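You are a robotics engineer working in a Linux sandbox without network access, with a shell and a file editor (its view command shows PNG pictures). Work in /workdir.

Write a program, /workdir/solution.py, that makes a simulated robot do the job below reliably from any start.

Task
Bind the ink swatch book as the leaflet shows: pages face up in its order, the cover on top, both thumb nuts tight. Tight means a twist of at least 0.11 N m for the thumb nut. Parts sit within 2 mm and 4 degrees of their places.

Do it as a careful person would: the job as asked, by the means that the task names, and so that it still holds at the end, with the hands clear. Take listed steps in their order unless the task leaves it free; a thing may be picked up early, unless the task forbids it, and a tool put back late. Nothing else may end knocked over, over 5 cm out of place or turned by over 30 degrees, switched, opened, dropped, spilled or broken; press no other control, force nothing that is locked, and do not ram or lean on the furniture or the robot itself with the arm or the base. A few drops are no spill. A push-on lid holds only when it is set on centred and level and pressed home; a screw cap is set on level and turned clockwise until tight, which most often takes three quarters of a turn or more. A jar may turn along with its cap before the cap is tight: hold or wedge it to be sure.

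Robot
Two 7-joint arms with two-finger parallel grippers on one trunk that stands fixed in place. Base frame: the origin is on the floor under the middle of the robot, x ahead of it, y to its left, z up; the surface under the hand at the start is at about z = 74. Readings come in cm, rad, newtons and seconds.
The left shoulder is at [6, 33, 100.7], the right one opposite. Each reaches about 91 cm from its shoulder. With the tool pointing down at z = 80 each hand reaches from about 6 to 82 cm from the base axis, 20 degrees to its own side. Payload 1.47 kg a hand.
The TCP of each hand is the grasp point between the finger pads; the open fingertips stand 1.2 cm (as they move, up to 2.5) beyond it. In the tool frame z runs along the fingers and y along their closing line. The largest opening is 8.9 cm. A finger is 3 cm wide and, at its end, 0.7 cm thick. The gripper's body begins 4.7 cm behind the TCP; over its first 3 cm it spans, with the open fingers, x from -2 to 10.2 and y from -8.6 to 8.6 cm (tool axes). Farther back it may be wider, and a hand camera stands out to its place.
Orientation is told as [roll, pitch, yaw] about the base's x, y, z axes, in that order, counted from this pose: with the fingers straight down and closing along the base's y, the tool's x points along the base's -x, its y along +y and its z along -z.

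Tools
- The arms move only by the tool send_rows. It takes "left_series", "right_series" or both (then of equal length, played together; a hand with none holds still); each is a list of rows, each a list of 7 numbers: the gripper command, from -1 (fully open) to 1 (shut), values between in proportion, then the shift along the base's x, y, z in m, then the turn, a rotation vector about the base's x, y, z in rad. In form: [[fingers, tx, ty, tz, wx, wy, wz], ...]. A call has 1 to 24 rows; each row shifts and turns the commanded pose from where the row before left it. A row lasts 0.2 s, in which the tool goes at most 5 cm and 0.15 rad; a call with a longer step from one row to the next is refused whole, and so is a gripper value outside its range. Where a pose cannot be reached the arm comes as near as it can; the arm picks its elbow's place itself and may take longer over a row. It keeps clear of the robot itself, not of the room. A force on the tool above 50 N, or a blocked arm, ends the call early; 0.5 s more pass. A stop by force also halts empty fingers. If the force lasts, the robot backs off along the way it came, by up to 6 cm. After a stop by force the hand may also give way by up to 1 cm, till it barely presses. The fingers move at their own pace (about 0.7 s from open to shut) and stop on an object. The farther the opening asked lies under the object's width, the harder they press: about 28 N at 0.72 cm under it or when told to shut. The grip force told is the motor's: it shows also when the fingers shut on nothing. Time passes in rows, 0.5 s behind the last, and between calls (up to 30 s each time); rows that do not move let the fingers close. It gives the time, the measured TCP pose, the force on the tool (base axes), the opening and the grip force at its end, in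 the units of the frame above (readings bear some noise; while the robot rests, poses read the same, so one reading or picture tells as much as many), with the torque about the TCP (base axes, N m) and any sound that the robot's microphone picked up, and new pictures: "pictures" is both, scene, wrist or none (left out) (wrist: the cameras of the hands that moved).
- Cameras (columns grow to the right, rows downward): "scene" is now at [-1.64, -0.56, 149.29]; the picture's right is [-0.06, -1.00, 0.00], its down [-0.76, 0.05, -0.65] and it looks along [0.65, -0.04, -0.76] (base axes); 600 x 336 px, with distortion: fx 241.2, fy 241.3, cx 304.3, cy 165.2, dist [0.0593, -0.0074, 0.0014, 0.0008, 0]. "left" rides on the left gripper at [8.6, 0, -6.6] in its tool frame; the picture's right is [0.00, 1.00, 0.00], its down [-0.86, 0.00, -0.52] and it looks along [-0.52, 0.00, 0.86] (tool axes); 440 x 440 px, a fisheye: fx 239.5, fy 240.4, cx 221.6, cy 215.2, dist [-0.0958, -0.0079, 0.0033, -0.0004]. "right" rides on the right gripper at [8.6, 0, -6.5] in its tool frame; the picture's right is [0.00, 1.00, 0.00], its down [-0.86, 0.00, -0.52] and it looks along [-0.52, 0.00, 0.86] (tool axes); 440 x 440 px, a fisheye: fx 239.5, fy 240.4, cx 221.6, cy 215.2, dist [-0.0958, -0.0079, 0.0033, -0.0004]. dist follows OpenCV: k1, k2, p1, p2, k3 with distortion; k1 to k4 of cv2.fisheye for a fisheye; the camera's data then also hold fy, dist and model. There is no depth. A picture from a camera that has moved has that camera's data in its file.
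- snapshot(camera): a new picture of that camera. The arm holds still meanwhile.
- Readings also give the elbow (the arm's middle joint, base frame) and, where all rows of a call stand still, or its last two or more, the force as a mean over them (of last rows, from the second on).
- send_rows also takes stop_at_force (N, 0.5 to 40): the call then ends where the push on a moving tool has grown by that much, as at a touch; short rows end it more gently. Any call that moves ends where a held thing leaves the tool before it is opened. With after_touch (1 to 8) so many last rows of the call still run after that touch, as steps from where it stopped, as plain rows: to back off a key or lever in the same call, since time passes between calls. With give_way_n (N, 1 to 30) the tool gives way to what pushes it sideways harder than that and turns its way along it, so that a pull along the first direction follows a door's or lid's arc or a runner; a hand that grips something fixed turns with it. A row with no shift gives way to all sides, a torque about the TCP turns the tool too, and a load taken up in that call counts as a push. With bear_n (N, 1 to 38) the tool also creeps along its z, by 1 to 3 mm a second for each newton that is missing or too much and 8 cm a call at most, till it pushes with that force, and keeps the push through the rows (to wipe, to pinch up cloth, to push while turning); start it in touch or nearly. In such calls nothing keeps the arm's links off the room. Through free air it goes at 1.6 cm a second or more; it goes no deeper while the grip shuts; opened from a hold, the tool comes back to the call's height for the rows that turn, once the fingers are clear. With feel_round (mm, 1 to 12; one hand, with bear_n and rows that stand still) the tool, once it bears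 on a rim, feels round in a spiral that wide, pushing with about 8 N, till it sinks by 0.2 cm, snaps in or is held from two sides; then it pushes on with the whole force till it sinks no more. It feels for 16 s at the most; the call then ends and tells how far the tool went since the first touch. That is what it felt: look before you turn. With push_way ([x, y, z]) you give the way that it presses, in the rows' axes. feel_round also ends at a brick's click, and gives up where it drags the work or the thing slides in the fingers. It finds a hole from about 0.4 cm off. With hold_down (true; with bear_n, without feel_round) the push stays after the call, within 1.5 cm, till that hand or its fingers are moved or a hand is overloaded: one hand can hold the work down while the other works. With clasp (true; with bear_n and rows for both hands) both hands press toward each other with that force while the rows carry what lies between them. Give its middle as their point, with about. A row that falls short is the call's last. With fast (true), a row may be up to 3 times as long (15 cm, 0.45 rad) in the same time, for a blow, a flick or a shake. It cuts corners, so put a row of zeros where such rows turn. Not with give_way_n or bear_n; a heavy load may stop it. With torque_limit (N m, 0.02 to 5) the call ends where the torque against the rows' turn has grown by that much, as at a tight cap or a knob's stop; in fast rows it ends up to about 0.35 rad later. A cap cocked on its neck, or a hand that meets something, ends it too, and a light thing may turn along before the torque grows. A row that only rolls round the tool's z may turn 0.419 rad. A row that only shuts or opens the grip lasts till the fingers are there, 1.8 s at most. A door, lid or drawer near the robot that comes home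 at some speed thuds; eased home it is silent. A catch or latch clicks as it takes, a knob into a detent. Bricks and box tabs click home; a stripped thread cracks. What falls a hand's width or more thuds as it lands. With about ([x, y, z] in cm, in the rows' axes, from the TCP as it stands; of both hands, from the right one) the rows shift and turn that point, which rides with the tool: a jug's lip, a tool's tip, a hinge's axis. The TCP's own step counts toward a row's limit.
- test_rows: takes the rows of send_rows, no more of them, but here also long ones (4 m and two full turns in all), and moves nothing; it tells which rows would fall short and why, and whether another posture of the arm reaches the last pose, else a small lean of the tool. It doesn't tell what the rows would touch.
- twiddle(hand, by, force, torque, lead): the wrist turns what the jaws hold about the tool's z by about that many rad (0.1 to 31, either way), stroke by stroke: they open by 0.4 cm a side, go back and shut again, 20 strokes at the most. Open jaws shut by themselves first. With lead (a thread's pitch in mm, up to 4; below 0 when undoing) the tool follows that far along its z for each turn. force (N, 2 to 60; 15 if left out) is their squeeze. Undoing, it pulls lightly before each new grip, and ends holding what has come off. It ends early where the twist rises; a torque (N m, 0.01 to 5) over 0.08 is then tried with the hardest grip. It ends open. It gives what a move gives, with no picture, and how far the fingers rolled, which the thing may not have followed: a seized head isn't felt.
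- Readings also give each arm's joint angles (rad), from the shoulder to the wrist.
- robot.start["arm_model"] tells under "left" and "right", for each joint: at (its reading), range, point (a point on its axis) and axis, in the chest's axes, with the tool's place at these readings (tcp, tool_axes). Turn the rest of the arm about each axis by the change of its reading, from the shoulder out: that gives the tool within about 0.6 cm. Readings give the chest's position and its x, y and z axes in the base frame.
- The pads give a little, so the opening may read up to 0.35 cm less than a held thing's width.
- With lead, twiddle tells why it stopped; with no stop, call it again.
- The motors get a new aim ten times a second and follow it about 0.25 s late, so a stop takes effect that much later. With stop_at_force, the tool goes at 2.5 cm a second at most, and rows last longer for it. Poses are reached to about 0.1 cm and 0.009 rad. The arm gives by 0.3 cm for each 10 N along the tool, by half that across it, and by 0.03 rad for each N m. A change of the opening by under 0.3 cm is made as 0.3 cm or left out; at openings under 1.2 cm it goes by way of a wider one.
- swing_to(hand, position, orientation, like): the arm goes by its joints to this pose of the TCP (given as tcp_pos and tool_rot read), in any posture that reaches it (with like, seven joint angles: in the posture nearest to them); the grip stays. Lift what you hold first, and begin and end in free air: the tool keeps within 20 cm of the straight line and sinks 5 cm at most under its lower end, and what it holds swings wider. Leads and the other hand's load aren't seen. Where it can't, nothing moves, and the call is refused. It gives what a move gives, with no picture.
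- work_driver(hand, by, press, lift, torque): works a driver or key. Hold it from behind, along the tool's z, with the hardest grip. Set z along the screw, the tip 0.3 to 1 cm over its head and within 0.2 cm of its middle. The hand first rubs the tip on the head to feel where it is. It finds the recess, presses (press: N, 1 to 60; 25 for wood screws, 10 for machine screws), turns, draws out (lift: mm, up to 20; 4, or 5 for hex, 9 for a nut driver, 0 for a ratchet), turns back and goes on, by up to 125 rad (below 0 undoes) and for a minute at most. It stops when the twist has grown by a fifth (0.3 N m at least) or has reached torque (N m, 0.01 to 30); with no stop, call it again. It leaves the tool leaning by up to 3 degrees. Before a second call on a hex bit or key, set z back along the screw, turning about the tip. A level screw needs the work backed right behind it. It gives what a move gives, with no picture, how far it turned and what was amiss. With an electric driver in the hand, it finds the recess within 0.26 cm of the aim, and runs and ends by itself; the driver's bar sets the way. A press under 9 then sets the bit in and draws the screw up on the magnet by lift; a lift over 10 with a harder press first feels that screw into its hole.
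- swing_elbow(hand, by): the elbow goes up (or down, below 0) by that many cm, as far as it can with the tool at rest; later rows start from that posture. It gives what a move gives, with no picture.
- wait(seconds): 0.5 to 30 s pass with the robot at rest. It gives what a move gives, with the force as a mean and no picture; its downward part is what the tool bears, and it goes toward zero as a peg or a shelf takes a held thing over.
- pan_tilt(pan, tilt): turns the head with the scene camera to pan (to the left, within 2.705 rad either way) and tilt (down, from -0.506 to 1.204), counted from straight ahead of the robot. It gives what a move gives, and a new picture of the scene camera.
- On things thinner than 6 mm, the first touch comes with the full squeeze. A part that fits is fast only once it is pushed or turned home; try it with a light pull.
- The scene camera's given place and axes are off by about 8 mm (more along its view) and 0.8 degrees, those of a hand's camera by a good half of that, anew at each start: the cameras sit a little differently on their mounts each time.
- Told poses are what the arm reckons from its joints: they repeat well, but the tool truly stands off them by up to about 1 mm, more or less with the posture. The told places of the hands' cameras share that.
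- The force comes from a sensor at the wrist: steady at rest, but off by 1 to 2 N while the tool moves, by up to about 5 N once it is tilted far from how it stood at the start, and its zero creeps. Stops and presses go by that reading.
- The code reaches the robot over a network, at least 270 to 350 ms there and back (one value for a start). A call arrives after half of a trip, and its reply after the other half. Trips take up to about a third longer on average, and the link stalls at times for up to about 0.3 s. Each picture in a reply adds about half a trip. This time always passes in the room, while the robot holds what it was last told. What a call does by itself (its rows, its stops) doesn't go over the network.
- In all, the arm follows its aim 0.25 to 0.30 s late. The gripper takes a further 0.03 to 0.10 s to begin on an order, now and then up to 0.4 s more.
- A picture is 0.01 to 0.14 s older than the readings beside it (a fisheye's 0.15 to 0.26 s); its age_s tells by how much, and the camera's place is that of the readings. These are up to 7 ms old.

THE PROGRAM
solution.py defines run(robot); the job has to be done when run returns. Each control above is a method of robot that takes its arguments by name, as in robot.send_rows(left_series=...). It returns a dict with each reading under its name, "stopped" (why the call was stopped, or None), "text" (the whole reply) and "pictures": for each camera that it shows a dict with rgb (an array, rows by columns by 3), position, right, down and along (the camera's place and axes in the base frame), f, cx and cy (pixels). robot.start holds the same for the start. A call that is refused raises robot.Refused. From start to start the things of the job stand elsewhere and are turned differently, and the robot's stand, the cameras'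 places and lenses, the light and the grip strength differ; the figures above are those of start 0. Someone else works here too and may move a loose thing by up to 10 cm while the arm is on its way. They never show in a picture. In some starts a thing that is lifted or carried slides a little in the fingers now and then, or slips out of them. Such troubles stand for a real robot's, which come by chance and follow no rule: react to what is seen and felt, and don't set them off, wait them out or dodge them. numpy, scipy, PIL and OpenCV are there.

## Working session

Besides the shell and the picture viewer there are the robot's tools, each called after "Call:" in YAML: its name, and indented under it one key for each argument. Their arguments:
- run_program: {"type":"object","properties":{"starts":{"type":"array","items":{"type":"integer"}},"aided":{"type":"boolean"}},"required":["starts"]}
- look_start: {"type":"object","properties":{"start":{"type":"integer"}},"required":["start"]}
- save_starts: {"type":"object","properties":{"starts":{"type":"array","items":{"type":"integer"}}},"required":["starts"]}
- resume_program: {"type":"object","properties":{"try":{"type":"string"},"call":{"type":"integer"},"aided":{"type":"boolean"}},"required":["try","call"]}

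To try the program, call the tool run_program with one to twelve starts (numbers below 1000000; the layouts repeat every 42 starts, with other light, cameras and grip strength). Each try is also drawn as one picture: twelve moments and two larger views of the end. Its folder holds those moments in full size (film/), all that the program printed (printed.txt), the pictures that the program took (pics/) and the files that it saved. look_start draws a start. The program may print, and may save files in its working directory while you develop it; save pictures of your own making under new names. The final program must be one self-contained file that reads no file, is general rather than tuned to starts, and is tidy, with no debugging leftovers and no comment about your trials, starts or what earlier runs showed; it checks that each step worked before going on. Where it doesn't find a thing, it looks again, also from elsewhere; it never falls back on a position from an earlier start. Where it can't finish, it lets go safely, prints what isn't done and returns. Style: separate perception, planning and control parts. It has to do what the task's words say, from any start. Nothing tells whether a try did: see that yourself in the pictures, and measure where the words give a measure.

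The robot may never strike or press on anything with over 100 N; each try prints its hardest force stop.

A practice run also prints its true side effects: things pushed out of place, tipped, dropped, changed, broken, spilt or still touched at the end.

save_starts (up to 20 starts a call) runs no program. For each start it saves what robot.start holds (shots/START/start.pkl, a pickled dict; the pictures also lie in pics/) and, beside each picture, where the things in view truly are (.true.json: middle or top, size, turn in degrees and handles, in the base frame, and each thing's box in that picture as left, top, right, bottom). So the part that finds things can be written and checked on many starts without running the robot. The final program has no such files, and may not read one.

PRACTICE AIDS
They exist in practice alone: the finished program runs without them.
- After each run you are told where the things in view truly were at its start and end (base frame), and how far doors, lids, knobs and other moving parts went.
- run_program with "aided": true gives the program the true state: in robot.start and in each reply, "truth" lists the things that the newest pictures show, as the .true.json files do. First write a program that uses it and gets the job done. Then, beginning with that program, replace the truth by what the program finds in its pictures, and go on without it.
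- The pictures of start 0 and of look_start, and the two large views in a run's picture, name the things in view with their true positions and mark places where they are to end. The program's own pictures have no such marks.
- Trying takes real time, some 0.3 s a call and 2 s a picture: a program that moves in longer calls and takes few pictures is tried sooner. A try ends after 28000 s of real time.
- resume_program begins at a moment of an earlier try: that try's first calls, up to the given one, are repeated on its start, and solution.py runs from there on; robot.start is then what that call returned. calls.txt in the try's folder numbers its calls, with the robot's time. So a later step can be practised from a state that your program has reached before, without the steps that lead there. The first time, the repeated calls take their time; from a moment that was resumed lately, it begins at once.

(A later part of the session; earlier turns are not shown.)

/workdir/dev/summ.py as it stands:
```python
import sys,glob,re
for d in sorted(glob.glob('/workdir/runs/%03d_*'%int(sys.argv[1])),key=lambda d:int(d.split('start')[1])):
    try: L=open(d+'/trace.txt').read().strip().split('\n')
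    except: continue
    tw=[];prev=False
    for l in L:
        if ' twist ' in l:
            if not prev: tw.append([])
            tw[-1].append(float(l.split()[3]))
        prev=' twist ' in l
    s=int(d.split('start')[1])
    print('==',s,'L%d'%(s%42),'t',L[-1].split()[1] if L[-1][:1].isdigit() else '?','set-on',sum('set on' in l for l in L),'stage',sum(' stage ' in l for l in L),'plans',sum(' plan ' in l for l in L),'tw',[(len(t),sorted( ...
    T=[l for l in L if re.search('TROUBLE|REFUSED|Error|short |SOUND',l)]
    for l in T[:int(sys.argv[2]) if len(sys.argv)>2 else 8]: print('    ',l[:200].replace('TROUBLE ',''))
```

Call:
run_program:
  starts: [129,130,131,132,133,134,135,136,137,138]
  aided: true

```text
start 129: the program ran to its end; ended at 829 s after 314 calls; force stops 0; side effects: none; picture: runs/020_start129/film.png
truly, at the start (base frame, cm): green swatch page middle [72.1, -22.5, 75.8], turned -90.0 degrees; gold swatch page middle [56.9, -22.5, 75.8], turned -90.0 degrees; red swatch page middle [72.7, 13.5, 75.8], turned -90.0 degrees; blue swatch page middle [65.0, -22.5, 75.8], turned -90.0 degrees; swatch book cover middle [65.3, 13.5, 75.8], turned -90.0 degrees; thumb nut middle [55.2, 7.0, 75.4], turned 89.0 degrees; thumb nut middle [54.5, 12.4, 75.4], turned 159.0 degrees; binding board middle [66.5, -4.5, 74.8], turned -90.0 degrees; binding plate middle [68.5, -4.5, 76.1], turned -90.0 degrees
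truly, at the end (base frame, cm): green swatch page middle [68.6, -4.4, 75.3], turned -90.0 degrees; gold swatch page middle [68.9, -4.5, 75.6], turned -90.0 degrees; red swatch page middle [71.7, 1.6, 76.2], turned -79.0 degrees; blue swatch page middle [65.0, -22.5, 75.8], turned -90.0 degrees; swatch book cover middle [65.3, 13.5, 75.8], turned -90.0 degrees; thumb nut middle [55.2, 7.0, 75.4], turned 89.0 degrees; thumb nut middle [54.5, 12.4, 75.4], turned 159.0 degrees
Stopped, as neither hand can take the red sheet. Not done: the red sheet is not on the posts; the blue sheet is not on the posts; the cover sheet is not on the posts; the left nut is not tight; the right nut is not tight.

start 130: the program ran to its end; ended at 519 s after 270 calls; force stops 0; side effects: none; picture: runs/020_start130/film.png
truly, at the start (base frame, cm): green swatch page middle [72.1, -17.5, 75.8], turned -90.0 degrees; gold swatch page middle [56.9, -17.5, 75.8], turned -90.0 degrees; red swatch page middle [72.7, 18.5, 75.8], turned -90.0 degrees; blue swatch page middle [65.0, -17.5, 75.8], turned -90.0 degrees; swatch book cover middle [65.3, 18.5, 75.8], turned -90.0 degrees; thumb nut middle [60.7, 6.4, 75.4], turned 39.0 degrees; thumb nut middle [55.4, -1.7, 75.4], turned 87.0 degrees; binding board middle [66.5, 0.5, 74.8], turned -90.0 degrees; binding plate middle [68.4, 0.5, 76.1], turned -90.0 degrees
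truly, at the end (base frame, cm): green swatch page middle [68.6, 0.5, 75.3], turned -90.0 degrees; gold swatch page middle [68.9, 0.5, 75.6], turned -90.0 degrees; red swatch page middle [69.3, 0.5, 75.8], turned -90.0 degrees; blue swatch page middle [69.5, 0.5, 76.0], turned -90.0 degrees; swatch book cover middle [69.9, 0.5, 76.3], turned -90.0 degrees; thumb nut middle [60.7, 6.4, 75.4], turned 39.0 degrees; thumb nut middle [56.3, -7.1, 75.4], turned 85.0 degrees
EXC

start 131: the program ran to its end; ended at 500 s after 265 calls; force stops 0; side effects: none; picture: runs/020_start131/film.png
truly, at the start (base frame, cm): green swatch page middle [72.1, -17.5, 75.8], turned -90.0 degrees; gold swatch page middle [56.9, -17.5, 75.8], turned -90.0 degrees; red swatch page middle [72.7, 18.5, 75.8], turned -90.0 degrees; blue swatch page middle [65.0, -17.5, 75.8], turned -90.0 degrees; swatch book cover middle [65.3, 18.5, 75.8], turned -90.0 degrees; thumb nut middle [58.6, 12.6, 75.4], turned 35.0 degrees; thumb nut middle [59.4, 27.3, 75.4], turned 145.0 degrees
truly, at the end (base frame, cm): green swatch page middle [68.6, 0.5, 75.3], turned -90.0 degrees; gold swatch page middle [68.9, 0.5, 75.6], turned -89.0 degrees; red swatch page middle [69.2, 0.5, 75.8], turned -89.0 degrees; blue swatch page middle [69.5, 0.5, 76.0], turned -90.0 degrees; swatch book cover middle [69.8, 0.5, 76.3], turned -90.0 degrees; thumb nut middle [58.6, 12.6, 75.4], turned 35.0 degrees; thumb nut middle [59.4, 27.3, 75.4], turned 145.0 degrees
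EXC

start 132: the program ran to its end; ended at 519 s after 266 calls; force stops 0; side effects: none; picture: runs/020_start132/film.png
truly, at the start (base frame, cm): green swatch page middle [67.1, -12.5, 75.8], turned -90.0 degrees; gold swatch page middle [51.9, -12.5, 75.8], turned -90.0 degrees; red swatch page middle [67.7, 23.5, 75.8], turned -90.0 degrees; blue swatch page middle [60.0, -12.5, 75.8], turned -90.0 degrees; swatch book cover middle [60.3, 23.5, 75.8], turned -90.0 degrees; thumb nut middle [54.0, 32.1, 75.4], turned 139.0 degrees; thumb nut middle [48.4, 3.9, 75.4], turned -74.0 degrees; binding board middle [61.5, 5.5, 74.8], turned -90.0 degrees; binding plate middle [63.5, 5.5, 76.1], turned -90.0 degrees
truly, at the end (base frame, cm): green swatch page middle [63.6, 5.5, 75.3], turned -90.0 degrees; gold swatch page middle [63.9, 5.4, 75.6], turned -90.0 degrees; red swatch page middle [64.2, 5.5, 75.8], turned -90.0 degrees; blue swatch page middle [64.5, 5.5, 76.0], turned -91.0 degrees; swatch book cover middle [64.8, 5.4, 76.3], turned -90.0 degrees; thumb nut middle [54.0, 32.1, 75.4], turned 139.0 degrees; thumb nut middle [48.4, 3.9, 75.4], turned -74.0 degrees; binding board middle [61.5, 5.5, 74.8], turned -90.0 degrees; binding plate middle [63.5, 5.5, 76.1], turned -90.0 degrees
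EXC

start 133: the program ran to its end; ended at 532 s after 267 calls; force stops 0; side effects: none; picture: runs/020_start133/film.png
truly, at the start (base frame, cm): green swatch page middle [67.1, -27.5, 75.8], turned -90.0 degrees; gold swatch page middle [51.9, -27.5, 75.8], turned -90.0 degrees; red swatch page middle [67.7, 8.5, 75.8], turned -90.0 degrees; blue swatch page middle [60.0, -27.5, 75.8], turned -90.0 degrees; swatch book cover middle [60.3, 8.5, 75.8], turned -90.0 degrees; thumb nut middle [50.1, 6.8, 75.4], turned -94.0 degrees; thumb nut middle [45.6, -7.8, 74.5], turned 161.0 degrees; binding board middle [61.5, -9.5, 74.8], turned -90.0 degrees; binding plate middle [63.5, -9.5, 76.1], turned -90.0 degrees
truly, at the end (base frame, cm): green swatch page middle [63.7, -9.5, 75.3], turned -90.0 degrees; gold swatch page middle [64.0, -9.5, 75.6], turned -90.0 degrees; red swatch page middle [64.3, -9.5, 75.8], turned -91.0 degrees; blue swatch page middle [64.6, -9.5, 76.0], turned -91.0 degrees; swatch book cover middle [64.8, -9.5, 76.3], turned -90.0 degrees; thumb nut middle [50.1, 6.8, 75.4], turned -94.0 degrees; thumb nut middle [45.6, -7.8, 74.5], turned 161.0 degrees; binding board middle [61.5, -9.5, 74.8], turned -90.0 degrees; binding plate middle [63.5, -9.5, 76.1], turned -90.0 degrees
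EXC

start 134: the program ran to its end; ended at 512 s after 260 calls; force stops 0; side effects: none; picture: runs/020_start134/film.png
truly, at the start (base frame, cm): green swatch page middle [67.1, -22.5, 75.8], turned -90.0 degrees; gold swatch page middle [51.9, -22.5, 75.8], turned -90.0 degrees; red swatch page middle [67.7, 13.5, 75.8], turned -90.0 degrees; blue swatch page middle [60.0, -22.5, 75.8], turned -90.0 degrees; swatch book cover middle [60.3, 13.5, 75.8], turned -90.0 degrees; thumb nut middle [56.5, -11.3, 75.4], turned -54.0 degrees; thumb nut middle [57.9, 23.8, 74.5], turned 165.0 degrees; binding plate middle [63.5, -4.5, 76.1], turned -90.0 degrees
truly, at the end (base frame, cm): green swatch page middle [63.6, -4.5, 75.3], turned -90.0 degrees; gold swatch page middle [63.9, -4.5, 75.6], turned -90.0 degrees; red swatch page middle [64.2, -4.5, 75.8], turned -90.0 degrees; blue swatch page middle [64.5, -4.5, 76.0], turned -90.0 degrees; swatch book cover middle [64.8, -4.5, 76.3], turned -90.0 degrees; thumb nut middle [56.5, -11.3, 75.4], turned -54.0 degrees; thumb nut middle [57.9, 23.8, 74.5], turned 165.0 degrees; binding board middle [61.5, -4.5, 74.8], turned -90.0 degrees; binding plate middle [63.5, -4.5, 76.1], turned -90.0 degrees
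EXC

start 135: the program ran to its end; ended at 525 s after 267 calls; force stops 0; side effects: none; picture: runs/020_start135/film.png
truly, at the start (base frame, cm): green swatch page middle [67.1, -22.5, 75.8], turned -90.0 degrees; gold swatch page middle [51.9, -22.5, 75.8], turned -90.0 degrees; red swatch page middle [67.7, 13.5, 75.8], turned -90.0 degrees; blue swatch page middle [60.0, -22.5, 75.8], turned -90.0 degrees; swatch book cover middle [60.3, 13.5, 75.8], turned -90.0 degrees; thumb nut middle [69.0, 23.7, 75.0], turned -176.0 degrees; thumb nut middle [55.9, -13.3, 75.4], turned 93.0 degrees; binding board middle [61.5, -4.5, 74.8], turned -90.0 degrees; binding plate middle [63.5, -4.5, 76.1], turned -90.0 degrees
truly, at the end (base frame, cm): green swatch page middle [63.6, -4.5, 75.3], turned -90.0 degrees; gold swatch page middle [63.9, -4.5, 75.6], turned -90.0 degrees; red swatch page middle [64.2, -4.5, 75.8], turned -90.0 degrees; blue swatch page middle [64.5, -4.5, 76.0], turned -90.0 degrees; swatch book cover middle [64.8, -4.5, 76.3], turned -90.0 degrees; thumb nut middle [69.0, 23.7, 75.0], turned -176.0 degrees; thumb nut middle [55.9, -13.3, 75.4], turned 93.0 degrees; binding board middle [61.5, -4.5, 74.8], turned -90.0 degrees; binding plate middle [63.5, -4.5, 76.1], turned -90.0 degrees
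EXC

start 136: the program ran to its end; ended at 529 s after 271 calls; force stops 0; side effects: none; picture: runs/020_start136/film.png
truly, at the start (base frame, cm): green swatch page middle [72.1, -27.5, 75.8], turned -90.0 degrees; gold swatch page middle [56.9, -27.5, 75.8], turned -90.0 degrees; red swatch page middle [72.7, 8.5, 75.8], turned -90.0 degrees; blue swatch page middle [65.0, -27.5, 75.8], turned -90.0 degrees; swatch book cover middle [65.3, 8.5, 75.8], turned -90.0 degrees; thumb nut middle [51.8, -1.6, 74.9], turned 77.0 degrees; thumb nut middle [50.5, 14.8, 74.5], turned 142.0 degrees; binding board middle [66.5, -9.5, 74.8], turned -90.0 degrees; binding plate middle [68.5, -9.5, 76.1], turned -90.0 degrees
truly, at the end (base frame, cm): green swatch page middle [68.6, -9.4, 75.3], turned -90.0 degrees; gold swatch page middle [69.0, -9.4, 75.6], turned -90.0 degrees; red swatch page middle [69.2, -9.4, 75.8], turned -90.0 degrees; blue swatch page middle [69.4, -9.4, 76.0], turned -90.0 degrees; swatch book cover middle [69.8, -9.5, 76.3], turned -90.0 degrees; thumb nut middle [51.8, -1.5, 74.9], turned 78.0 degrees; thumb nut middle [50.5, 14.8, 74.5], turned 142.0 degrees; binding board middle [66.5, -9.5, 74.8], turned -90.0 degrees; binding plate middle [68.5, -9.5, 76.1], turned -90.0 degrees
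EXC

start 137: the program ran to its end; ended at 505 s after 270 calls; force stops 0; side effects: none; picture: runs/020_start137/film.png
truly, at the start (base frame, cm): green swatch page middle [72.1, -17.5, 75.8], turned -90.0 degrees; gold swatch page middle [56.9, -17.5, 75.8], turned -90.0 degrees; red swatch page middle [72.7, 18.5, 75.8], turned -90.0 degrees; blue swatch page middle [65.0, -17.5, 75.8], turned -90.0 degrees; swatch book cover middle [65.3, 18.5, 75.8], turned -90.0 degrees; thumb nut middle [57.4, 26.3, 75.4], turned -111.0 degrees; thumb nut middle [56.0, -4.6, 75.4], turned -115.0 degrees; binding board middle [66.5, 0.5, 74.8], turned -90.0 degrees; binding plate middle [68.4, 0.5, 76.1], turned -90.0 degrees
truly, at the end (base frame, cm): green swatch page middle [68.6, 0.5, 75.3], turned -90.0 degrees; gold swatch page middle [68.9, 0.6, 75.6], turned -90.0 degrees; red swatch page middle [69.2, 0.6, 75.8], turned -90.0 degrees; blue swatch page middle [69.5, 0.5, 76.0], turned -90.0 degrees; swatch book cover middle [69.8, 0.5, 76.3], turned -90.0 degrees; thumb nut middle [57.4, 26.3, 75.4], turned -111.0 degrees; thumb nut middle [56.0, -4.6, 75.4], turned -115.0 degrees
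EXC

start 138: the program ran to its end; ended at 698 s after 347 calls; force stops 0; side effects: none; picture: runs/020_start138/film.png
truly, at the start (base frame, cm): green swatch page middle [72.1, -22.5, 75.8], turned -90.0 degrees; gold swatch page middle [56.9, -22.5, 75.8], turned -90.0 degrees; red swatch page middle [72.7, 13.5, 75.8], turned -90.0 degrees; blue swatch page middle [65.0, -22.5, 75.8], turned -90.0 degrees; swatch book cover middle [65.3, 13.5, 75.8], turned -90.0 degrees; thumb nut middle [58.5, -10.1, 75.4], turned 94.0 degrees; thumb nut middle [51.0, -19.6, 74.5], turned 62.0 degrees; binding board middle [66.5, -4.5, 74.8], turned -90.0 degrees; binding plate middle [68.5, -4.5, 76.1], turned -90.0 degrees
truly, at the end (base frame, cm): green swatch page middle [68.5, -4.4, 75.3], turned -90.0 degrees; gold swatch page middle [68.9, -4.4, 75.6], turned -90.0 degrees; red swatch page middle [69.2, -4.4, 75.8], turned -90.0 degrees; blue swatch page middle [69.5, -4.5, 76.0], turned -90.0 degrees; swatch book cover middle [69.8, -4.5, 76.3], turned -90.0 degrees; thumb nut middle [58.5, -10.1, 75.4], turned 94.0 degrees; thumb nut middle [51.0, -19.6, 74.5], turned 62.0 degrees
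EXC
```

```bash
cd /workdir/dev; ls; cat build.sh; python3 summ.py 20 | tail -120
```

```text
base.py
build.sh
cal.pkl
cam.py
collect.py
data.py
dropexp.py
drops.pkl
drops.py
ed.py
fit0.py
fit1.py
mkexp.py
mont.py
old
rec.py
show.py
sol.py
src
summ.py
t1.py
t10.py
t2.py
t3.py
t4.py
t5.py
t7.py
t8.py
t9.py
tdrop.py
tnut.py
tplan.py
x0.npy
#!/bin/bash
# build.sh: sol.py (dev, with recorder) ; build.sh dev -> solution.py with recorder ; build.sh final -> clean solution.py
cd /workdir/dev; cat src/[a-z]_*.py rec.py > sol.py
[ "$1" = dev ] && cp sol.py ../solution.py
[ "$1" = final ] && cat src/[a-z]_*.py | grep -v '# dev$' > ../solution.py
exit 0
== 129 L3 t 807 set-on 0 stage 0 plans 5 tw [] Stopped, as neither hand can take the red sheet. Not done: the red sheet is not on the posts; the blue sheet is not on the posts; the cover sheet is not on the posts; the left nut is not tight; the ri
     76 168 a part has slipped from the fingers
     118 242 a part has slipped from the fingers
     161 322 a part has slipped from the fingers
     168 339 neither hand can take the red sheet
     174 368 neither hand can take the red sheet
     197 433 neither hand can take the red sheet
     202 456 neither hand can take the red sheet
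     207 478 neither hand can take the red sheet
== 130 L4 t ? set-on 0 stage 0 plans 10 tw [] EXC
     76 169 a part has slipped from the fingers
     118 244 a part has slipped from the fingers
     161 321 a part has slipped from the fingers
     204 400 a part has slipped from the fingers
     243 471 a part has slipped from the fingers
== 131 L5 t ? set-on 0 stage 0 plans 10 tw [] EXC
     76 170 a part has slipped from the fingers
     114 235 a part has slipped from the fingers
     156 309 a part has slipped from the fingers
     195 380 a part has slipped from the fingers
     234 448 a part has slipped from the fingers
== 132 L6 t ? set-on 0 stage 0 plans 10 tw [] EXC
     76 168 a part has slipped from the fingers
     116 244 a part has slipped from the fingers
     161 333 a part has slipped from the fingers
     200 403 a part has slipped from the fingers
     239 473 a part has slipped from the fingers
== 133 L7 t ? set-on 0 stage 0 plans 10 tw [] EXC
     76 173 a part has slipped from the fingers
     114 241 a part has slipped from the fingers
     157 326 a part has slipped from the fingers
     196 398 a part has slipped from the fingers
     236 477 a part has slipped from the fingers
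== 134 L8 t ? set-on 0 stage 0 plans 10 tw [] EXC
     76 174 a part has slipped from the fingers
     114 240 a part has slipped from the fingers
     153 312 a part has slipped from the fingers
     194 394 a part has slipped from the fingers
     233 463 a part has slipped from the fingers
== 135 L9 t ? set-on 0 stage 0 plans 10 tw [] EXC
     76 176 a part has slipped from the fingers
     114 246 a part has slipped from the fingers
     153 318 a part has slipped from the fingers
     197 399 a part has slipped from the fingers
     240 476 a part has slipped from the fingers
== 136 L10 t ? set-on 0 stage 0 plans 10 tw [] EXC
     76 171 a part has slipped from the fingers
     114 238 a part has slipped from the fingers
     161 327 a part has slipped from the fingers
     200 398 a part has slipped from the fingers
     244 482 a part has slipped from the fingers
== 137 L11 t ? set-on 0 stage 0 plans 10 tw [] EXC
     76 162 a part has slipped from the fingers
     118 233 a part has slipped from the fingers
     161 317 a part has slipped from the fingers
     200 386 a part has slipped from the fingers
     243 459 a part has slipped from the fingers
== 138 L12 t ? set-on 0 stage 0 plans 12 tw [] EXC
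     82 184 a part has slipped from the fingers
     124 258 a part has slipped from the fingers
     148 302 the gold sheet does not go onto the posts
     160 332 the gold sheet has moved
     227 474 a part has slipped from the fingers
     268 556 a part has slipped from the fingers
     315 638 a part has slipped from the fingers
```

```bash
cd /workdir/dev; cat src/a_head.py src/d_plan.py
```

```text
"""Binds the ink swatch book: pages and cover onto the posts, then both thumb nuts tight.

Lengths are in cm and angles in rad. Poses are 4 x 4 matrices in board axes unless said otherwise.
The file has five parts: known shapes, perception, planning, control and the job.
"""
from collections import namedtuple
from contextlib import suppress
from copy import copy
from functools import lru_cache
from itertools import permutations, product

import cv2
import numpy as np
from scipy.ndimage import gaussian_filter1d
from scipy.optimize import least_squares
from scipy.spatial.transform import Rotation

# =============================================================================
# Known shapes and geometry
# =============================================================================

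Rect = namedtuple("Rect", "x depth length")  # middle along x, size along x, size along y
Sheet = namedtuple("Sheet", "name outline label")

# Board axes: the origin is the middle of the top of the wooden frame round the
# binding plate, x points to the book's spine. A sheet's axes lie likewise on its top.
FRAME = Rect(0, 8.2, 15.7)
POCKET = Rect(0, 5.8, 13.3)
BOARD = Rect(-1.95, 28.0, 54.0)
MAT = Rect(-1.95, 27.2, 53.2)
TABLE_Z, BOARD_Z, MAT_Z, RISER_Z, POST_TIP_Z = -1.2, -0.45, -0.3, 0.5, 2.1
RISER_Y, RISER_WIDTH = 3.0, 0.8  # a sheet lies on two such bars at first
POST_X, POST_Y = 1.55, 4.6
POSTS = {"left": np.array([POST_X, POST_Y, 0]), "right": np.array([POST_X, -POST_Y, 0])}

# Leaflet axes: the origin is the middle of its foot, x runs up its face.
LEAFLET = Rect(15.5, 31.0, 42.0)
LEAFLET_SLOPE = 1.05
STRIPES_AT, STRIPE_WIDTH = np.array([3.0, -13.3, 0]), 0.6

SHEET_THICKNESS, HOLE_INSET, HOLE_RADIUS = 0.23, 1.3, 0.28
PAGES = [Sheet(name, Rect(0, depth, 13.2), Rect(-0.6, depth - 2.4, 12.0))
         for name, depth in (("green", 5.4), ("gold", 4.8), ("red", 4.2), ("blue", 3.6))]
COVER = Sheet("cover", Rect(0, 3.0, 13.2), Rect(0, 1.8, 6.0))

# Nut axes: the origin is the middle of its head, z points away from its collar.
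NUT_RADIUS, NUT_HEAD, COLLAR_RADIUS, NUT_FOOT = 1.025, 0.8, 0.7, 0.7
NUT_OUTLINE = Rect(0, 2 * NUT_RADIUS, 2 * NUT_RADIUS)
THREAD_TOP_Z, THREAD_PITCH = 1.7, 0.09

# Colours once a picture has been balanced on the mat.
COLOURS = {
    "mat": (62, 82, 105), "table": (92, 105, 116), "wood": (122, 113, 86), "plate": (37, 40, 43),
    "paper": (159, 174, 181), "green": (50, 82, 65), "gold": (140, 126, 62), "red": (103, 42, 44),
    "blue": (48, 73, 129), "cover": (113, 98, 72),
}

TABLE_GUESS = 74.0
FULL_OPENING, FINGER_WIDTH = 8.87, 3.0
X, Y, Z = np.eye(3)
SIDES = np.array([1, -1])
TOOL_DOWN = np.diag([-1.0, 1.0, -1.0])


class Trouble(Exception):
    """A step did not work out."""


class Stuck(Trouble):
    """An arm did not get where it was sent."""


def rotation(vector):
    return Rotation.from_rotvec(vector).as_matrix()


def rotation_vector(matrix):
    return Rotation.from_matrix(matrix).as_rotvec()


def pose_of(position=(0, 0, 0), axes=np.eye(3)):
    pose = np.eye(4)
    pose[:3, :3], pose[:3, 3] = axes, position
    return pose


def nudge(six):
    """The pose made of a shift and a rotation vector."""
    return pose_of(six[:3], rotation(six[3:]))


def shifted(pose, shift):
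    return pose_of(shift) @ pose


def inverse(pose):
    return np.linalg.inv(pose)


def carry(pose, points):
    """Points given in the axes of a pose, in the axes that the pose is given in."""
    return np.asarray(points, float) @ pose[:3, :3].T + pose[:3, 3]


def unit(vectors):
    return vectors / (np.linalg.norm(vectors, axis=-1, keepdims=True) + 1e-12)


def bearing(vector):
    return np.arctan2(vector[1], vector[0])


def yaw_of(pose):
    return bearing(pose[:3, 0])


def tilt_of(pose):
    return np.arccos(np.clip(pose[2, 2], -1, 1))


def difference(a, b):
    """The shift and the turn that lead from pose b to pose a."""
    return a[:3, 3] - b[:3, 3], rotation_vector(a[:3, :3] @ b[:3, :3].T)


def gap(a, b):
    """Distance and angle between two poses."""
    return np.linalg.norm(difference(a, b), axis=1)


def grown(rect, margin):
    return Rect(rect.x, rect.depth + 2 * margin, rect.length + 2 * margin)


def outside(rect, points):
    """How far points lie outside a rectangle (below 0: inside)."""
    return np.maximum(np.abs(points[..., 0] - rect.x) - rect.depth / 2, np.abs(points[..., 1]) - rect.length / 2)


def lattice(xs, ys, z=0.0):
    x, y = np.meshgrid(xs, ys, indexing="ij")
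    return np.stack([x, y, np.full_like(x, z, dtype=float)], -1)


def circle(count):
    angles = np.arange(count) * 2 * np.pi / count
    return np.stack([np.cos(angles), np.sin(angles), 0 * angles], -1)


def holes_of(sheet):
    return np.array([[sheet.outline.depth / 2 - HOLE_INSET, y, 0] for y in (POST_Y, -POST_Y)])


def tool_axes(yaw, lean=0.0, roll=0.0):
    """The tool pointing down, leant about its closing line (camera up) and rolled across that."""
    return rotation(yaw * Z) @ rotation(roll * X) @ rotation(lean * Y) @ TOOL_DOWN


def tip_depth(opening):
    """How far the fingertips stand beyond the TCP; they swing on 5.5 cm links."""
    return np.sqrt(5.5 ** 2 - (opening / 2 - 0.9) ** 2) - 3.0


def gripper_boxes(opening):
    """Corners of boxes round the fingers and the body, in tool axes."""
    half, tip = opening / 2, tip_depth(opening)
    finger = [((-1.0, 1.0), (half, half + 0.7), (tip - 2.0, tip)),
              ((-1.6, 1.6), (half, half + 0.7), (tip - 4.5, tip - 1.2)),
              ((-1.2, 1.2), (half, half + 1.4), (tip - 4.5, tip - 1.7)),
              ((-1.8, 1.8), (half, half + 2.2), (tip - 7.0, tip - 3.6)),
              ((-1.5, 1.5), (half, half + 4.4), (tip - 7.0, tip - 5.0))]
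    boxes = [np.array(list(product(*box))) * [1, side, 1] for box in finger for side in (1, -1)]
    return boxes + [np.array(list(product((-2, 3.8), np.linspace(-5.5, 5.5, 9), (-6.0, -4.5))))]


@lru_cache(maxsize=64)
def hand_points(opening):
    """Points on the fingers, the body, the camera and the wrist, in tool axes."""
    half, tip = opening / 2, tip_depth(opening)
    sections = [(1.5, 0.7, 0.0), (1.5, 0.7, 1.2), (1.5, 1.4, 1.9), (1.8, 2.2, 3.6), (1.8, 4.4, 5.0)]
    fingers = [lattice(np.linspace(-wide, wide, 5), side * (half + np.linspace(0, thick, 3)), tip - back)
               for wide, thick, back in sections for side in (1, -1)]
    body = [lattice(np.linspace(-2, 4, 4), np.linspace(-6, 6, 7), -4.5),
            lattice(np.linspace(4, 11, 5), np.linspace(-2.5, 2.5, 3), -4.5),
            lattice([12.0], [-2.5, 2.5], -8.0)]
    wrist = [6 * circle(8) - back * Z for back in (9, 15, 21, 28)]
    return np.concatenate([part.reshape(-1, 3) for part in fingers + body + wrist])


# =============================================================================
# Planning
# =============================================================================

TRAVEL_Z = POST_TIP_Z + 1.2  # the fingertips' height on the way
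SHEET_BITE, LEAST_BITE = 0.65, 0.12  # how far the fingertips reach under a sheet's face
SHEET_PLAY, NUT_OPENING = 1.2, 3.3  # how much wider than a sheet, and how wide for a nut, the fingers open

# Which hand takes a sheet to what pose, with the tool's pose in the sheet's axes.
SheetMove = namedtuple("SheetMove", "cost hand hold goal")


class Reach:
    """The poses that one arm can give its tool.

    The wrist angle is 0 with the camera on the side away from the shoulder."""

    UPPER_ARM, FOREARM, SPAN = 29.7, 35.1, 64.0
    WRIST_OFFSET, WRIST_LENGTH, WRIST_RANGE = 7.6, 24.7, 2.65

    def __init__(self, shoulder):
        self.shoulder = shoulder

    def stretch(self, tool):
        """The way from the shoulder to the wrist, along and across the tool."""
        x, y, z = (tool[:3, 3] - self.shoulder) @ tool[:3, :3]
        return z - self.WRIST_LENGTH, np.hypot(x, y) - self.WRIST_OFFSET

    def slack(self, tool):
        return self.SPAN - np.hypot(*self.stretch(tool))

    def bend(self, tool):
        """The angle between forearm and tool; the arm moves badly when they are nearly in line."""
        length = np.hypot(*self.stretch(tool))
        cosine = (self.FOREARM ** 2 + length ** 2 - self.UPPER_ARM ** 2) / (2 * self.FOREARM * length)
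        return bearing(self.stretch(tool)) - np.arccos(min(cosine, 1))

    def inward(self, place):
        return unit((self.shoulder - place) * [1, 1, 0])

    def yaw_for(self, place, wrist):
        return bearing(self.inward(place)) + wrist

    def coordinates(self, tool):
        """Position, tilt about x and y, and wrist angle."""
        axes = tool[:3, :3] @ TOOL_DOWN
        yaw = np.arctan2(axes[1, 0] - axes[0, 1], axes[0, 0] + axes[1, 1])
        wrist = (yaw - self.yaw_for(tool[:3, 3], 0) + np.pi) % (2 * np.pi) - np.pi
        return np.r_[tool[:3, 3], rotation_vector(axes @ rotation(-yaw * Z))[:2], wrist]

    def tool_at(self, coordinates):
        place, tilt = coordinates[:3], np.r_[coordinates[3:5], 0]
        return pose_of(place, rotation(tilt) @ tool_axes(self.yaw_for(place, coordinates[5])))

    def wrist(self, tool):
        return self.coordinates(tool)[5]

    def allows(self, tool):
        return self.slack(tool) > 0.4 and self.bend(tool) > 0.3 and abs(self.wrist(tool)) < self.WRIST_RANGE


class Layout:
    """What is known to lie where."""

    def __init__(self):
        self.leaflet = pose_of((15, 0, TABLE_Z), rotation(-LEAFLET_SLOPE * Y))  # kept clear till it is seen
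        self.sheets = {}  # the poses of loose sheets
        self.risers = {}  # the tops of the risers that they lay on at first
        self.nuts = []  # the places of loose nuts
        self.bound = []  # the sheets on the posts, from the bottom up
        self.capped = []  # the names of the posts that carry a nut
        self.mishaps = 0  # how often the present step has failed
        self.dice = np.random.default_rng(0)

    def whim(self):
        """A random cost that grows with the mishaps, so that a failed plan is not just repeated."""
        return 0.1 * self.mishaps * self.dice.random()

    def place_of(self, sheet):
        level = self.bound.index(sheet) if sheet in self.bound else len(self.bound)
        return pose_of((POST_X + HOLE_INSET - sheet.outline.depth / 2, 0, (level + 1) * SHEET_THICKNESS))

    def without(self, sheet):
        rest = copy(self)
        rest.sheets = {other: pose for other, pose in self.sheets.items() if other != sheet}
        return rest

    def book(self):
        return [(self.place_of(sheet), sheet.outline) for sheet in self.bound]

    def tops(self):
        """The upper faces (pose, outline) of everything on the table."""
        tops = [(pose_of(BOARD_Z * Z), BOARD), (pose_of(MAT_Z * Z), MAT), (np.eye(4), FRAME), *self.book(),
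                (shifted(self.leaflet, -1.3 * X), grown(LEAFLET, 1.0))]
        tops += [(pose_of(post + POST_TIP_Z * Z), Rect(0, 0.6, 0.6)) for post in POSTS.values()]
        tops += [(pose_of(POSTS[name] + POST_TIP_Z * Z), NUT_OUTLINE) for name in self.capped]
        tops += [(pose, sheet.outline) for sheet, pose in self.sheets.items()]
        tops += [(pose @ pose_of(y * Y), Rect(0, sheet.outline.depth - RISER_WIDTH, RISER_WIDTH))
                 for sheet, pose in self.risers.items() for y in (RISER_Y, -RISER_Y)]
        return tops + [(pose_of(place + NUT_RADIUS * Z), NUT_OUTLINE) for place in self.nuts]

    def drawings(self):
        """The flat things (pose, outline) that show parts which are not there."""
        return [(shifted(self.leaflet, -X), grown(LEAFLET, 1.0))]

    def not_nuts(self):
        """The flat things on which nothing counts as a loose nut."""
        screens = self.drawings() + ([] if COVER in self.bound else self.book())
        screens += [(pose_of(POSTS[name] + THREAD_TOP_Z * Z), grown(NUT_OUTLINE, 0.6)) for name in self.capped]
        return screens + [(pose, grown(sheet.outline, 0.4)) for sheet, pose in self.sheets.items()]

    def floor(self, points, margin=0.2):
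        """The height of whatever stands under or over these points."""
        heights = np.full(points.shape[:-1], TABLE_Z)
        for pose, outline in self.tops():
            offsets = points - pose[:3, 3]
            offsets[..., 2] = -offsets[..., :2] @ pose[:2, 2] / pose[2, 2]
            covered = outside(outline, offsets @ pose[:3, :3]) < margin
            heights[covered] = np.maximum(heights, pose[2, 3] + offsets[..., 2])[covered]
        return heights

    def headroom(self, tool, *openings):
        """How far the hand could sink before it meets something."""
        points = carry(tool, np.concatenate([hand_points(opening) for opening in openings]))
        return np.min(points[:, 2] - self.floor(points))

    def free_spots(self, room, near):
        """Points of the mat with this rectangle of bare mat round them, the nearest first."""
        spots = lattice(np.arange(-13, 10.0), np.arange(-24, 25.0), MAT_Z).reshape(-1, 3)
        probes = lattice(np.linspace(-1, 1, 9) * room.depth / 2, np.linspace(-1, 1, 11) * room.length / 2)
        bare = np.all(np.abs(self.floor(spots[:, None] + probes.reshape(-1, 3)) - MAT_Z) < 0.01, 1)
        return sorted(spots[bare], key=lambda spot: np.linalg.norm(spot - near))


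def levelled(pose, height):
    return pose_of((*pose[:2, 3], height), rotation(yaw_of(pose) * Z))


def flattened(pose):
    """A sheet's measured pose without a slight slope across its width, which pictures tell poorly."""
    slope = pose[2, 0] if abs(pose[2, 0]) < 0.1 else 0.0
    return pose @ pose_of(axes=rotation(slope * Y))


def settled_sheet(pose):
    """A sheet's measured pose, made exact where it lies flat on the risers, the mat or the table."""
    for support in (RISER_Z, MAT_Z, TABLE_Z):
        if abs(pose[2, 3] - support - SHEET_THICKNESS) < 0.25 and abs(pose[2, 0]) < 0.05 and abs(pose[2, 1]) < 0.015:
            return levelled(pose, support + SHEET_THICKNESS)
    return pose


def settled_nut(pose, layout):
    """A nut's measured pose, made exact where it stands on its collar or lies on its face."""
    floor = np.median(layout.floor(pose[:3, 3] + 0.5 * circle(7), margin=0))
    for axes, height in ((np.eye(3), NUT_FOOT), (rotation(np.pi * X), NUT_HEAD / 2)):
        if pose[:3, 2] @ axes[:, 2] > np.cos(0.25):
            resting = abs(pose[2, 3] - floor - height) < 0.4
            return pose_of((*pose[:2, 3], floor + height if resting else pose[2, 3]), axes)
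    return pose


def in_free_air(tool, opening, reach, layout):
    """A tool pose raised to travel height and drawn in till it is in reach and clear of everything."""
    tool = shifted(tool, max(0.0, TRAVEL_Z - carry(tool, hand_points(opening))[:, 2].min()) * Z)
    for _ in range(150):
        if reach.slack(tool) >= 0 and layout.headroom(tool, opening) > 0.8:
            return tool
        tool = shifted(tool, 0.25 * reach.inward(tool[:3, 3]))
    raise Trouble("there is no free way for the hand")


def route(start, goal, opening, reach, layout):
    """Poses in free air from over one pose to over another, turning the way that the wrist can."""
    first, last = reach.coordinates(start), reach.coordinates(goal)
    count = 2 + int(max(np.linalg.norm((last - first)[:3]) / 3.5, np.linalg.norm((last - first)[3:]) / 0.4))
    return [in_free_air(reach.tool_at(via), opening, reach, layout) for via in np.linspace(first, last, count)]


def pinch(tips, axes, width):
    """The tool pose that has the middle of its fingertips at this point."""
    return pose_of(tips - tip_depth(width) * axes[:, 2], axes)


def span(sheet, hold):
    """How far apart the fingers are on a sheet."""
    return np.abs(hold[:3, 1]) @ (sheet.outline.depth, 0, SHEET_THICKNESS)


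def deepest_hold(sheet, offset, axes, start, goal, layout):
    """A hold on a sheet, as deep as the things round it allow, and how far the fingers then reach under its face."""
    width = span(sheet, axes)
    hold = pinch(offset * Y + (SHEET_BITE + abs(axes[2, 1]) * sheet.outline.depth / 2) * axes[:, 2], axes, width)
    threading = shifted(goal, (POST_TIP_Z - 0.2 - goal[2, 3]) * Z)
    room = min(layout.headroom(start @ hold, width, width + SHEET_PLAY) / -(start @ hold)[2, 2],
               layout.headroom(threading @ hold, width) / -(threading @ hold)[2, 2])
    corners = lattice(FINGER_WIDTH * SIDES / 2, width * SIDES / 2, tip_depth(width) + min(0.0, room))
    return hold @ pose_of(min(0.0, room - 0.15) * Z), -carry(hold, corners)[..., 2].min(0).max()


def sheet_move(sheet, start, goal, reaches, layout):
    """The handiest way to take a sheet from one pose to another; its cost is infinite if there is none."""
    rolls = np.r_[0.04 * np.arange(-3, 4), np.arcsin(start[2, 0]) * np.array([0.6, 0.8, 1])]
    choices = product((0, 1, -1, 2, -2, 3, -3, 4, -4), 0.1 * np.arange(-2, 5), np.unique(rolls), SIDES)
    ranked = sorted((0.004 * abs(offset) ** 3 + 1.3 * abs(lean) + 3 * abs(roll) + layout.whim(),
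                     offset, lean, roll, way) for offset, lean, roll, way in choices)
    best = SheetMove(np.inf, None, None, goal)
    for least_cost, offset, lean, roll, way in ranked:
        if least_cost > best.cost:
            break
        hold, bite = deepest_hold(sheet, offset, tool_axes(way * np.pi / 2, lean, way * roll), start, goal, layout)
        for hand, reach in reaches.items():
            if bite > LEAST_BITE and reach.allows(start @ hold) and reach.allows(goal @ hold):
                camera_outward = way * reach.inward(goal[:3, 3]) @ goal[:3, 1] < 0
                cost = (least_cost + 0.4 * max(0.0, SHEET_BITE / bite - 1) + 0.25 * camera_outward
                        + 0.1 / (1 + reach.slack(start @ hold)))
                best = min(best, SheetMove(cost, hand, hold, goal), key=lambda move: move.cost)
    return best


def plan_sheet_move(sheet, start, reaches, layout):
    """A sheet's next move: to its place, or first onto the mat, where it can be taken better."""
    place = layout.place_of(sheet)
    best = sheet_move(sheet, start, place, reaches, layout)
    middle = np.mean([reach.shoulder for reach in reaches.values()], 0) * Y - 10 * X
    room = Rect(0, sheet.outline.depth + 3.2, sheet.outline.length + 1)
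    for spot in layout.free_spots(room, middle)[:24:4] if best.cost > 1.4 else []:
        flat = pose_of(spot + SHEET_THICKNESS * Z)
        relay = sheet_move(sheet, start, flat @ pose_of(axes=rotation(-np.arcsin(start[2, 0]) * Y)), reaches, layout)
        if relay.cost < np.inf and sheet_move(sheet, flat, place, reaches, layout).cost < np.inf:
            return relay if relay.cost + 1 < best.cost else best
    if best.cost == np.inf:
        raise Trouble(f"neither hand can take the {sheet.name} sheet")
    return best


def plan_setting_aside(tool, load, reach, layout):
    """The tool pose that sets a held thing of this outline down on bare mat, turned as it is."""
    for spot in layout.free_spots(grown(load, 2.0), tool[:3, 3]):
        goal = pose_of(spot + tip_depth(load.depth) * Z, tool[:3, :3])
        if reach.slack(goal) > 1:
            return goal
    return tool


def nut_hold(centre, yaw, lean, bite=0.4, offset=0.0):
    """The tool pose that holds the nut at this place by its rim."""
    axes = tool_axes(yaw, lean)
    return pinch(centre + axes @ [offset, 0, bite], axes, 2 * NUT_RADIUS)


def stroke_yaws(post, lean, reach):
    """The tool's yaws, in clockwise order, at which it reaches a nut on this post with this lean."""
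    yaws = reach.yaw_for(post, np.arange(2.4, -2.41, -0.1))
    return [yaw for yaw in yaws if reach.allows(nut_hold(post + POST_TIP_Z * Z, yaw, lean))]


def turning_lean(post, reach):
    """The least lean with which a hand can make good strokes on this post; infinite if there is none."""
    return next((lean for lean in (0, 0.15, 0.3, 0.45, 0.6) if len(stroke_yaws(post, lean, reach)) > 18), np.inf)


def nut_grasps(nut, leans, offsets, reach, layout):
    """The ways (cost, lean, tool pose) in which a hand can take a nut by its rim."""
    centre, axis = nut[:3, 3], nut[:3, 2]
    flat = abs(axis[2]) > 0.9
    yaws = np.arange(24) * np.pi / 12 + (0 if flat else bearing(axis))
    pinches = sorted((abs(offset) + 3 * (0.6 - bite) ** 2, offset, bite)
                     for offset, bite in product(offsets, (0.6, 0.4, 0.2, 0.0)))
    for yaw, lean in product(yaws, leans):
        askew = abs(tool_axes(yaw)[:, 1] @ axis)
        if askew > 0.27 or not reach.allows(nut_hold(centre, yaw, lean)):
            continue
        for weakness, offset, bite in pinches:
            tool = nut_hold(centre, yaw, lean, bite, offset)
            if layout.headroom(tool, 2 * NUT_RADIUS, NUT_OPENING) > 0.15:
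                cramped = layout.headroom(tool, NUT_OPENING + 1.2) < 0
                cost = (weakness + 2 * askew + 0.5 * abs(lean) + 0.2 * cramped
                        + 0.03 * abs(reach.wrist(tool) - 1.5) + layout.whim())
                yield cost, lean, tool
                break


def plan_nut_to_post(nut, post, reach, layout):
    """The handiest grasp with which a hand takes an upright nut and starts it on a post; or None."""
    lean = turning_lean(post, reach)
    if nut[2, 2] < 0.999 or lean > 0.3:
        return None
    return min(nut_grasps(nut, [lean], [0], reach, layout), key=lambda grasp: grasp[0], default=None)


def plan_righting(nut, reach, layout):
    """How to take a nut and with what lean to set it down so that it falls upright, or else on its rim; or None."""
    options = []
    offsets = np.arange(-0.9, 1.0, 0.3)
    for cost, _, tool in nut_grasps(nut, np.arange(-0.45, 0.7, 0.15), offsets, reach, layout):
        axis, held = nut[:3, 2] @ tool[:3, :3], carry(inverse(tool), nut[:3, 3])
        for release in np.arange(-0.3, 1.25, 0.15):
            tilt = np.arccos(np.clip((tool_axes(0, release) @ axis)[2], -1, 1))
            shortfall = 3 * np.clip(tilt - 0.45, 0, 0.6) + 6 * max(0, tilt - 1.8)
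            fall = FINGER_WIDTH / 2 * abs(np.sin(release)) + held[0] * np.sin(release)
            options.append((cost + 0.3 * (fall + abs(release) + tilt) + shortfall, tool, release))
    return min(options, key=lambda option: option[0], default=None)


def plan_staging(nut, tool, lean, hand, reaches, layout):
    """The tool pose that sets a held nut down on bare mat where both hands reach it."""
    reach, held = reaches[hand], carry(inverse(tool), nut[:3, 3])
    wrist = reach.wrist(tool)
    sideways = np.copysign(1.3, wrist) * np.array([1, -1])  # a deep lean outward would fold the wrist over
    wrists = sideways if lean > 0.4 else [wrist.clip(-2.3, 2.3)]
    for spot, wrist in product(layout.free_spots(Rect(0, 8.0, 8.0), nut[:3, 3]), wrists):
        if all(other.slack(nut_hold(spot, 0, 0)) > 2 for other in reaches.values()):
            axes = tool_axes(reach.yaw_for(spot, wrist), lean)
            upright = abs((axes @ tool[:3, :3].T @ nut[:3, 2])[2])
            goal = pose_of(spot + (1.15 - 0.35 * upright ** 2) * Z - axes @ held, axes)
            room = layout.headroom(goal, 2 * NUT_RADIUS, NUT_OPENING)
            if reach.allows(goal) and room > -1.5:
                return shifted(goal, max(0.0, 0.1 - room) * Z)
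    raise Trouble("there is no room on the mat for a nut")
```

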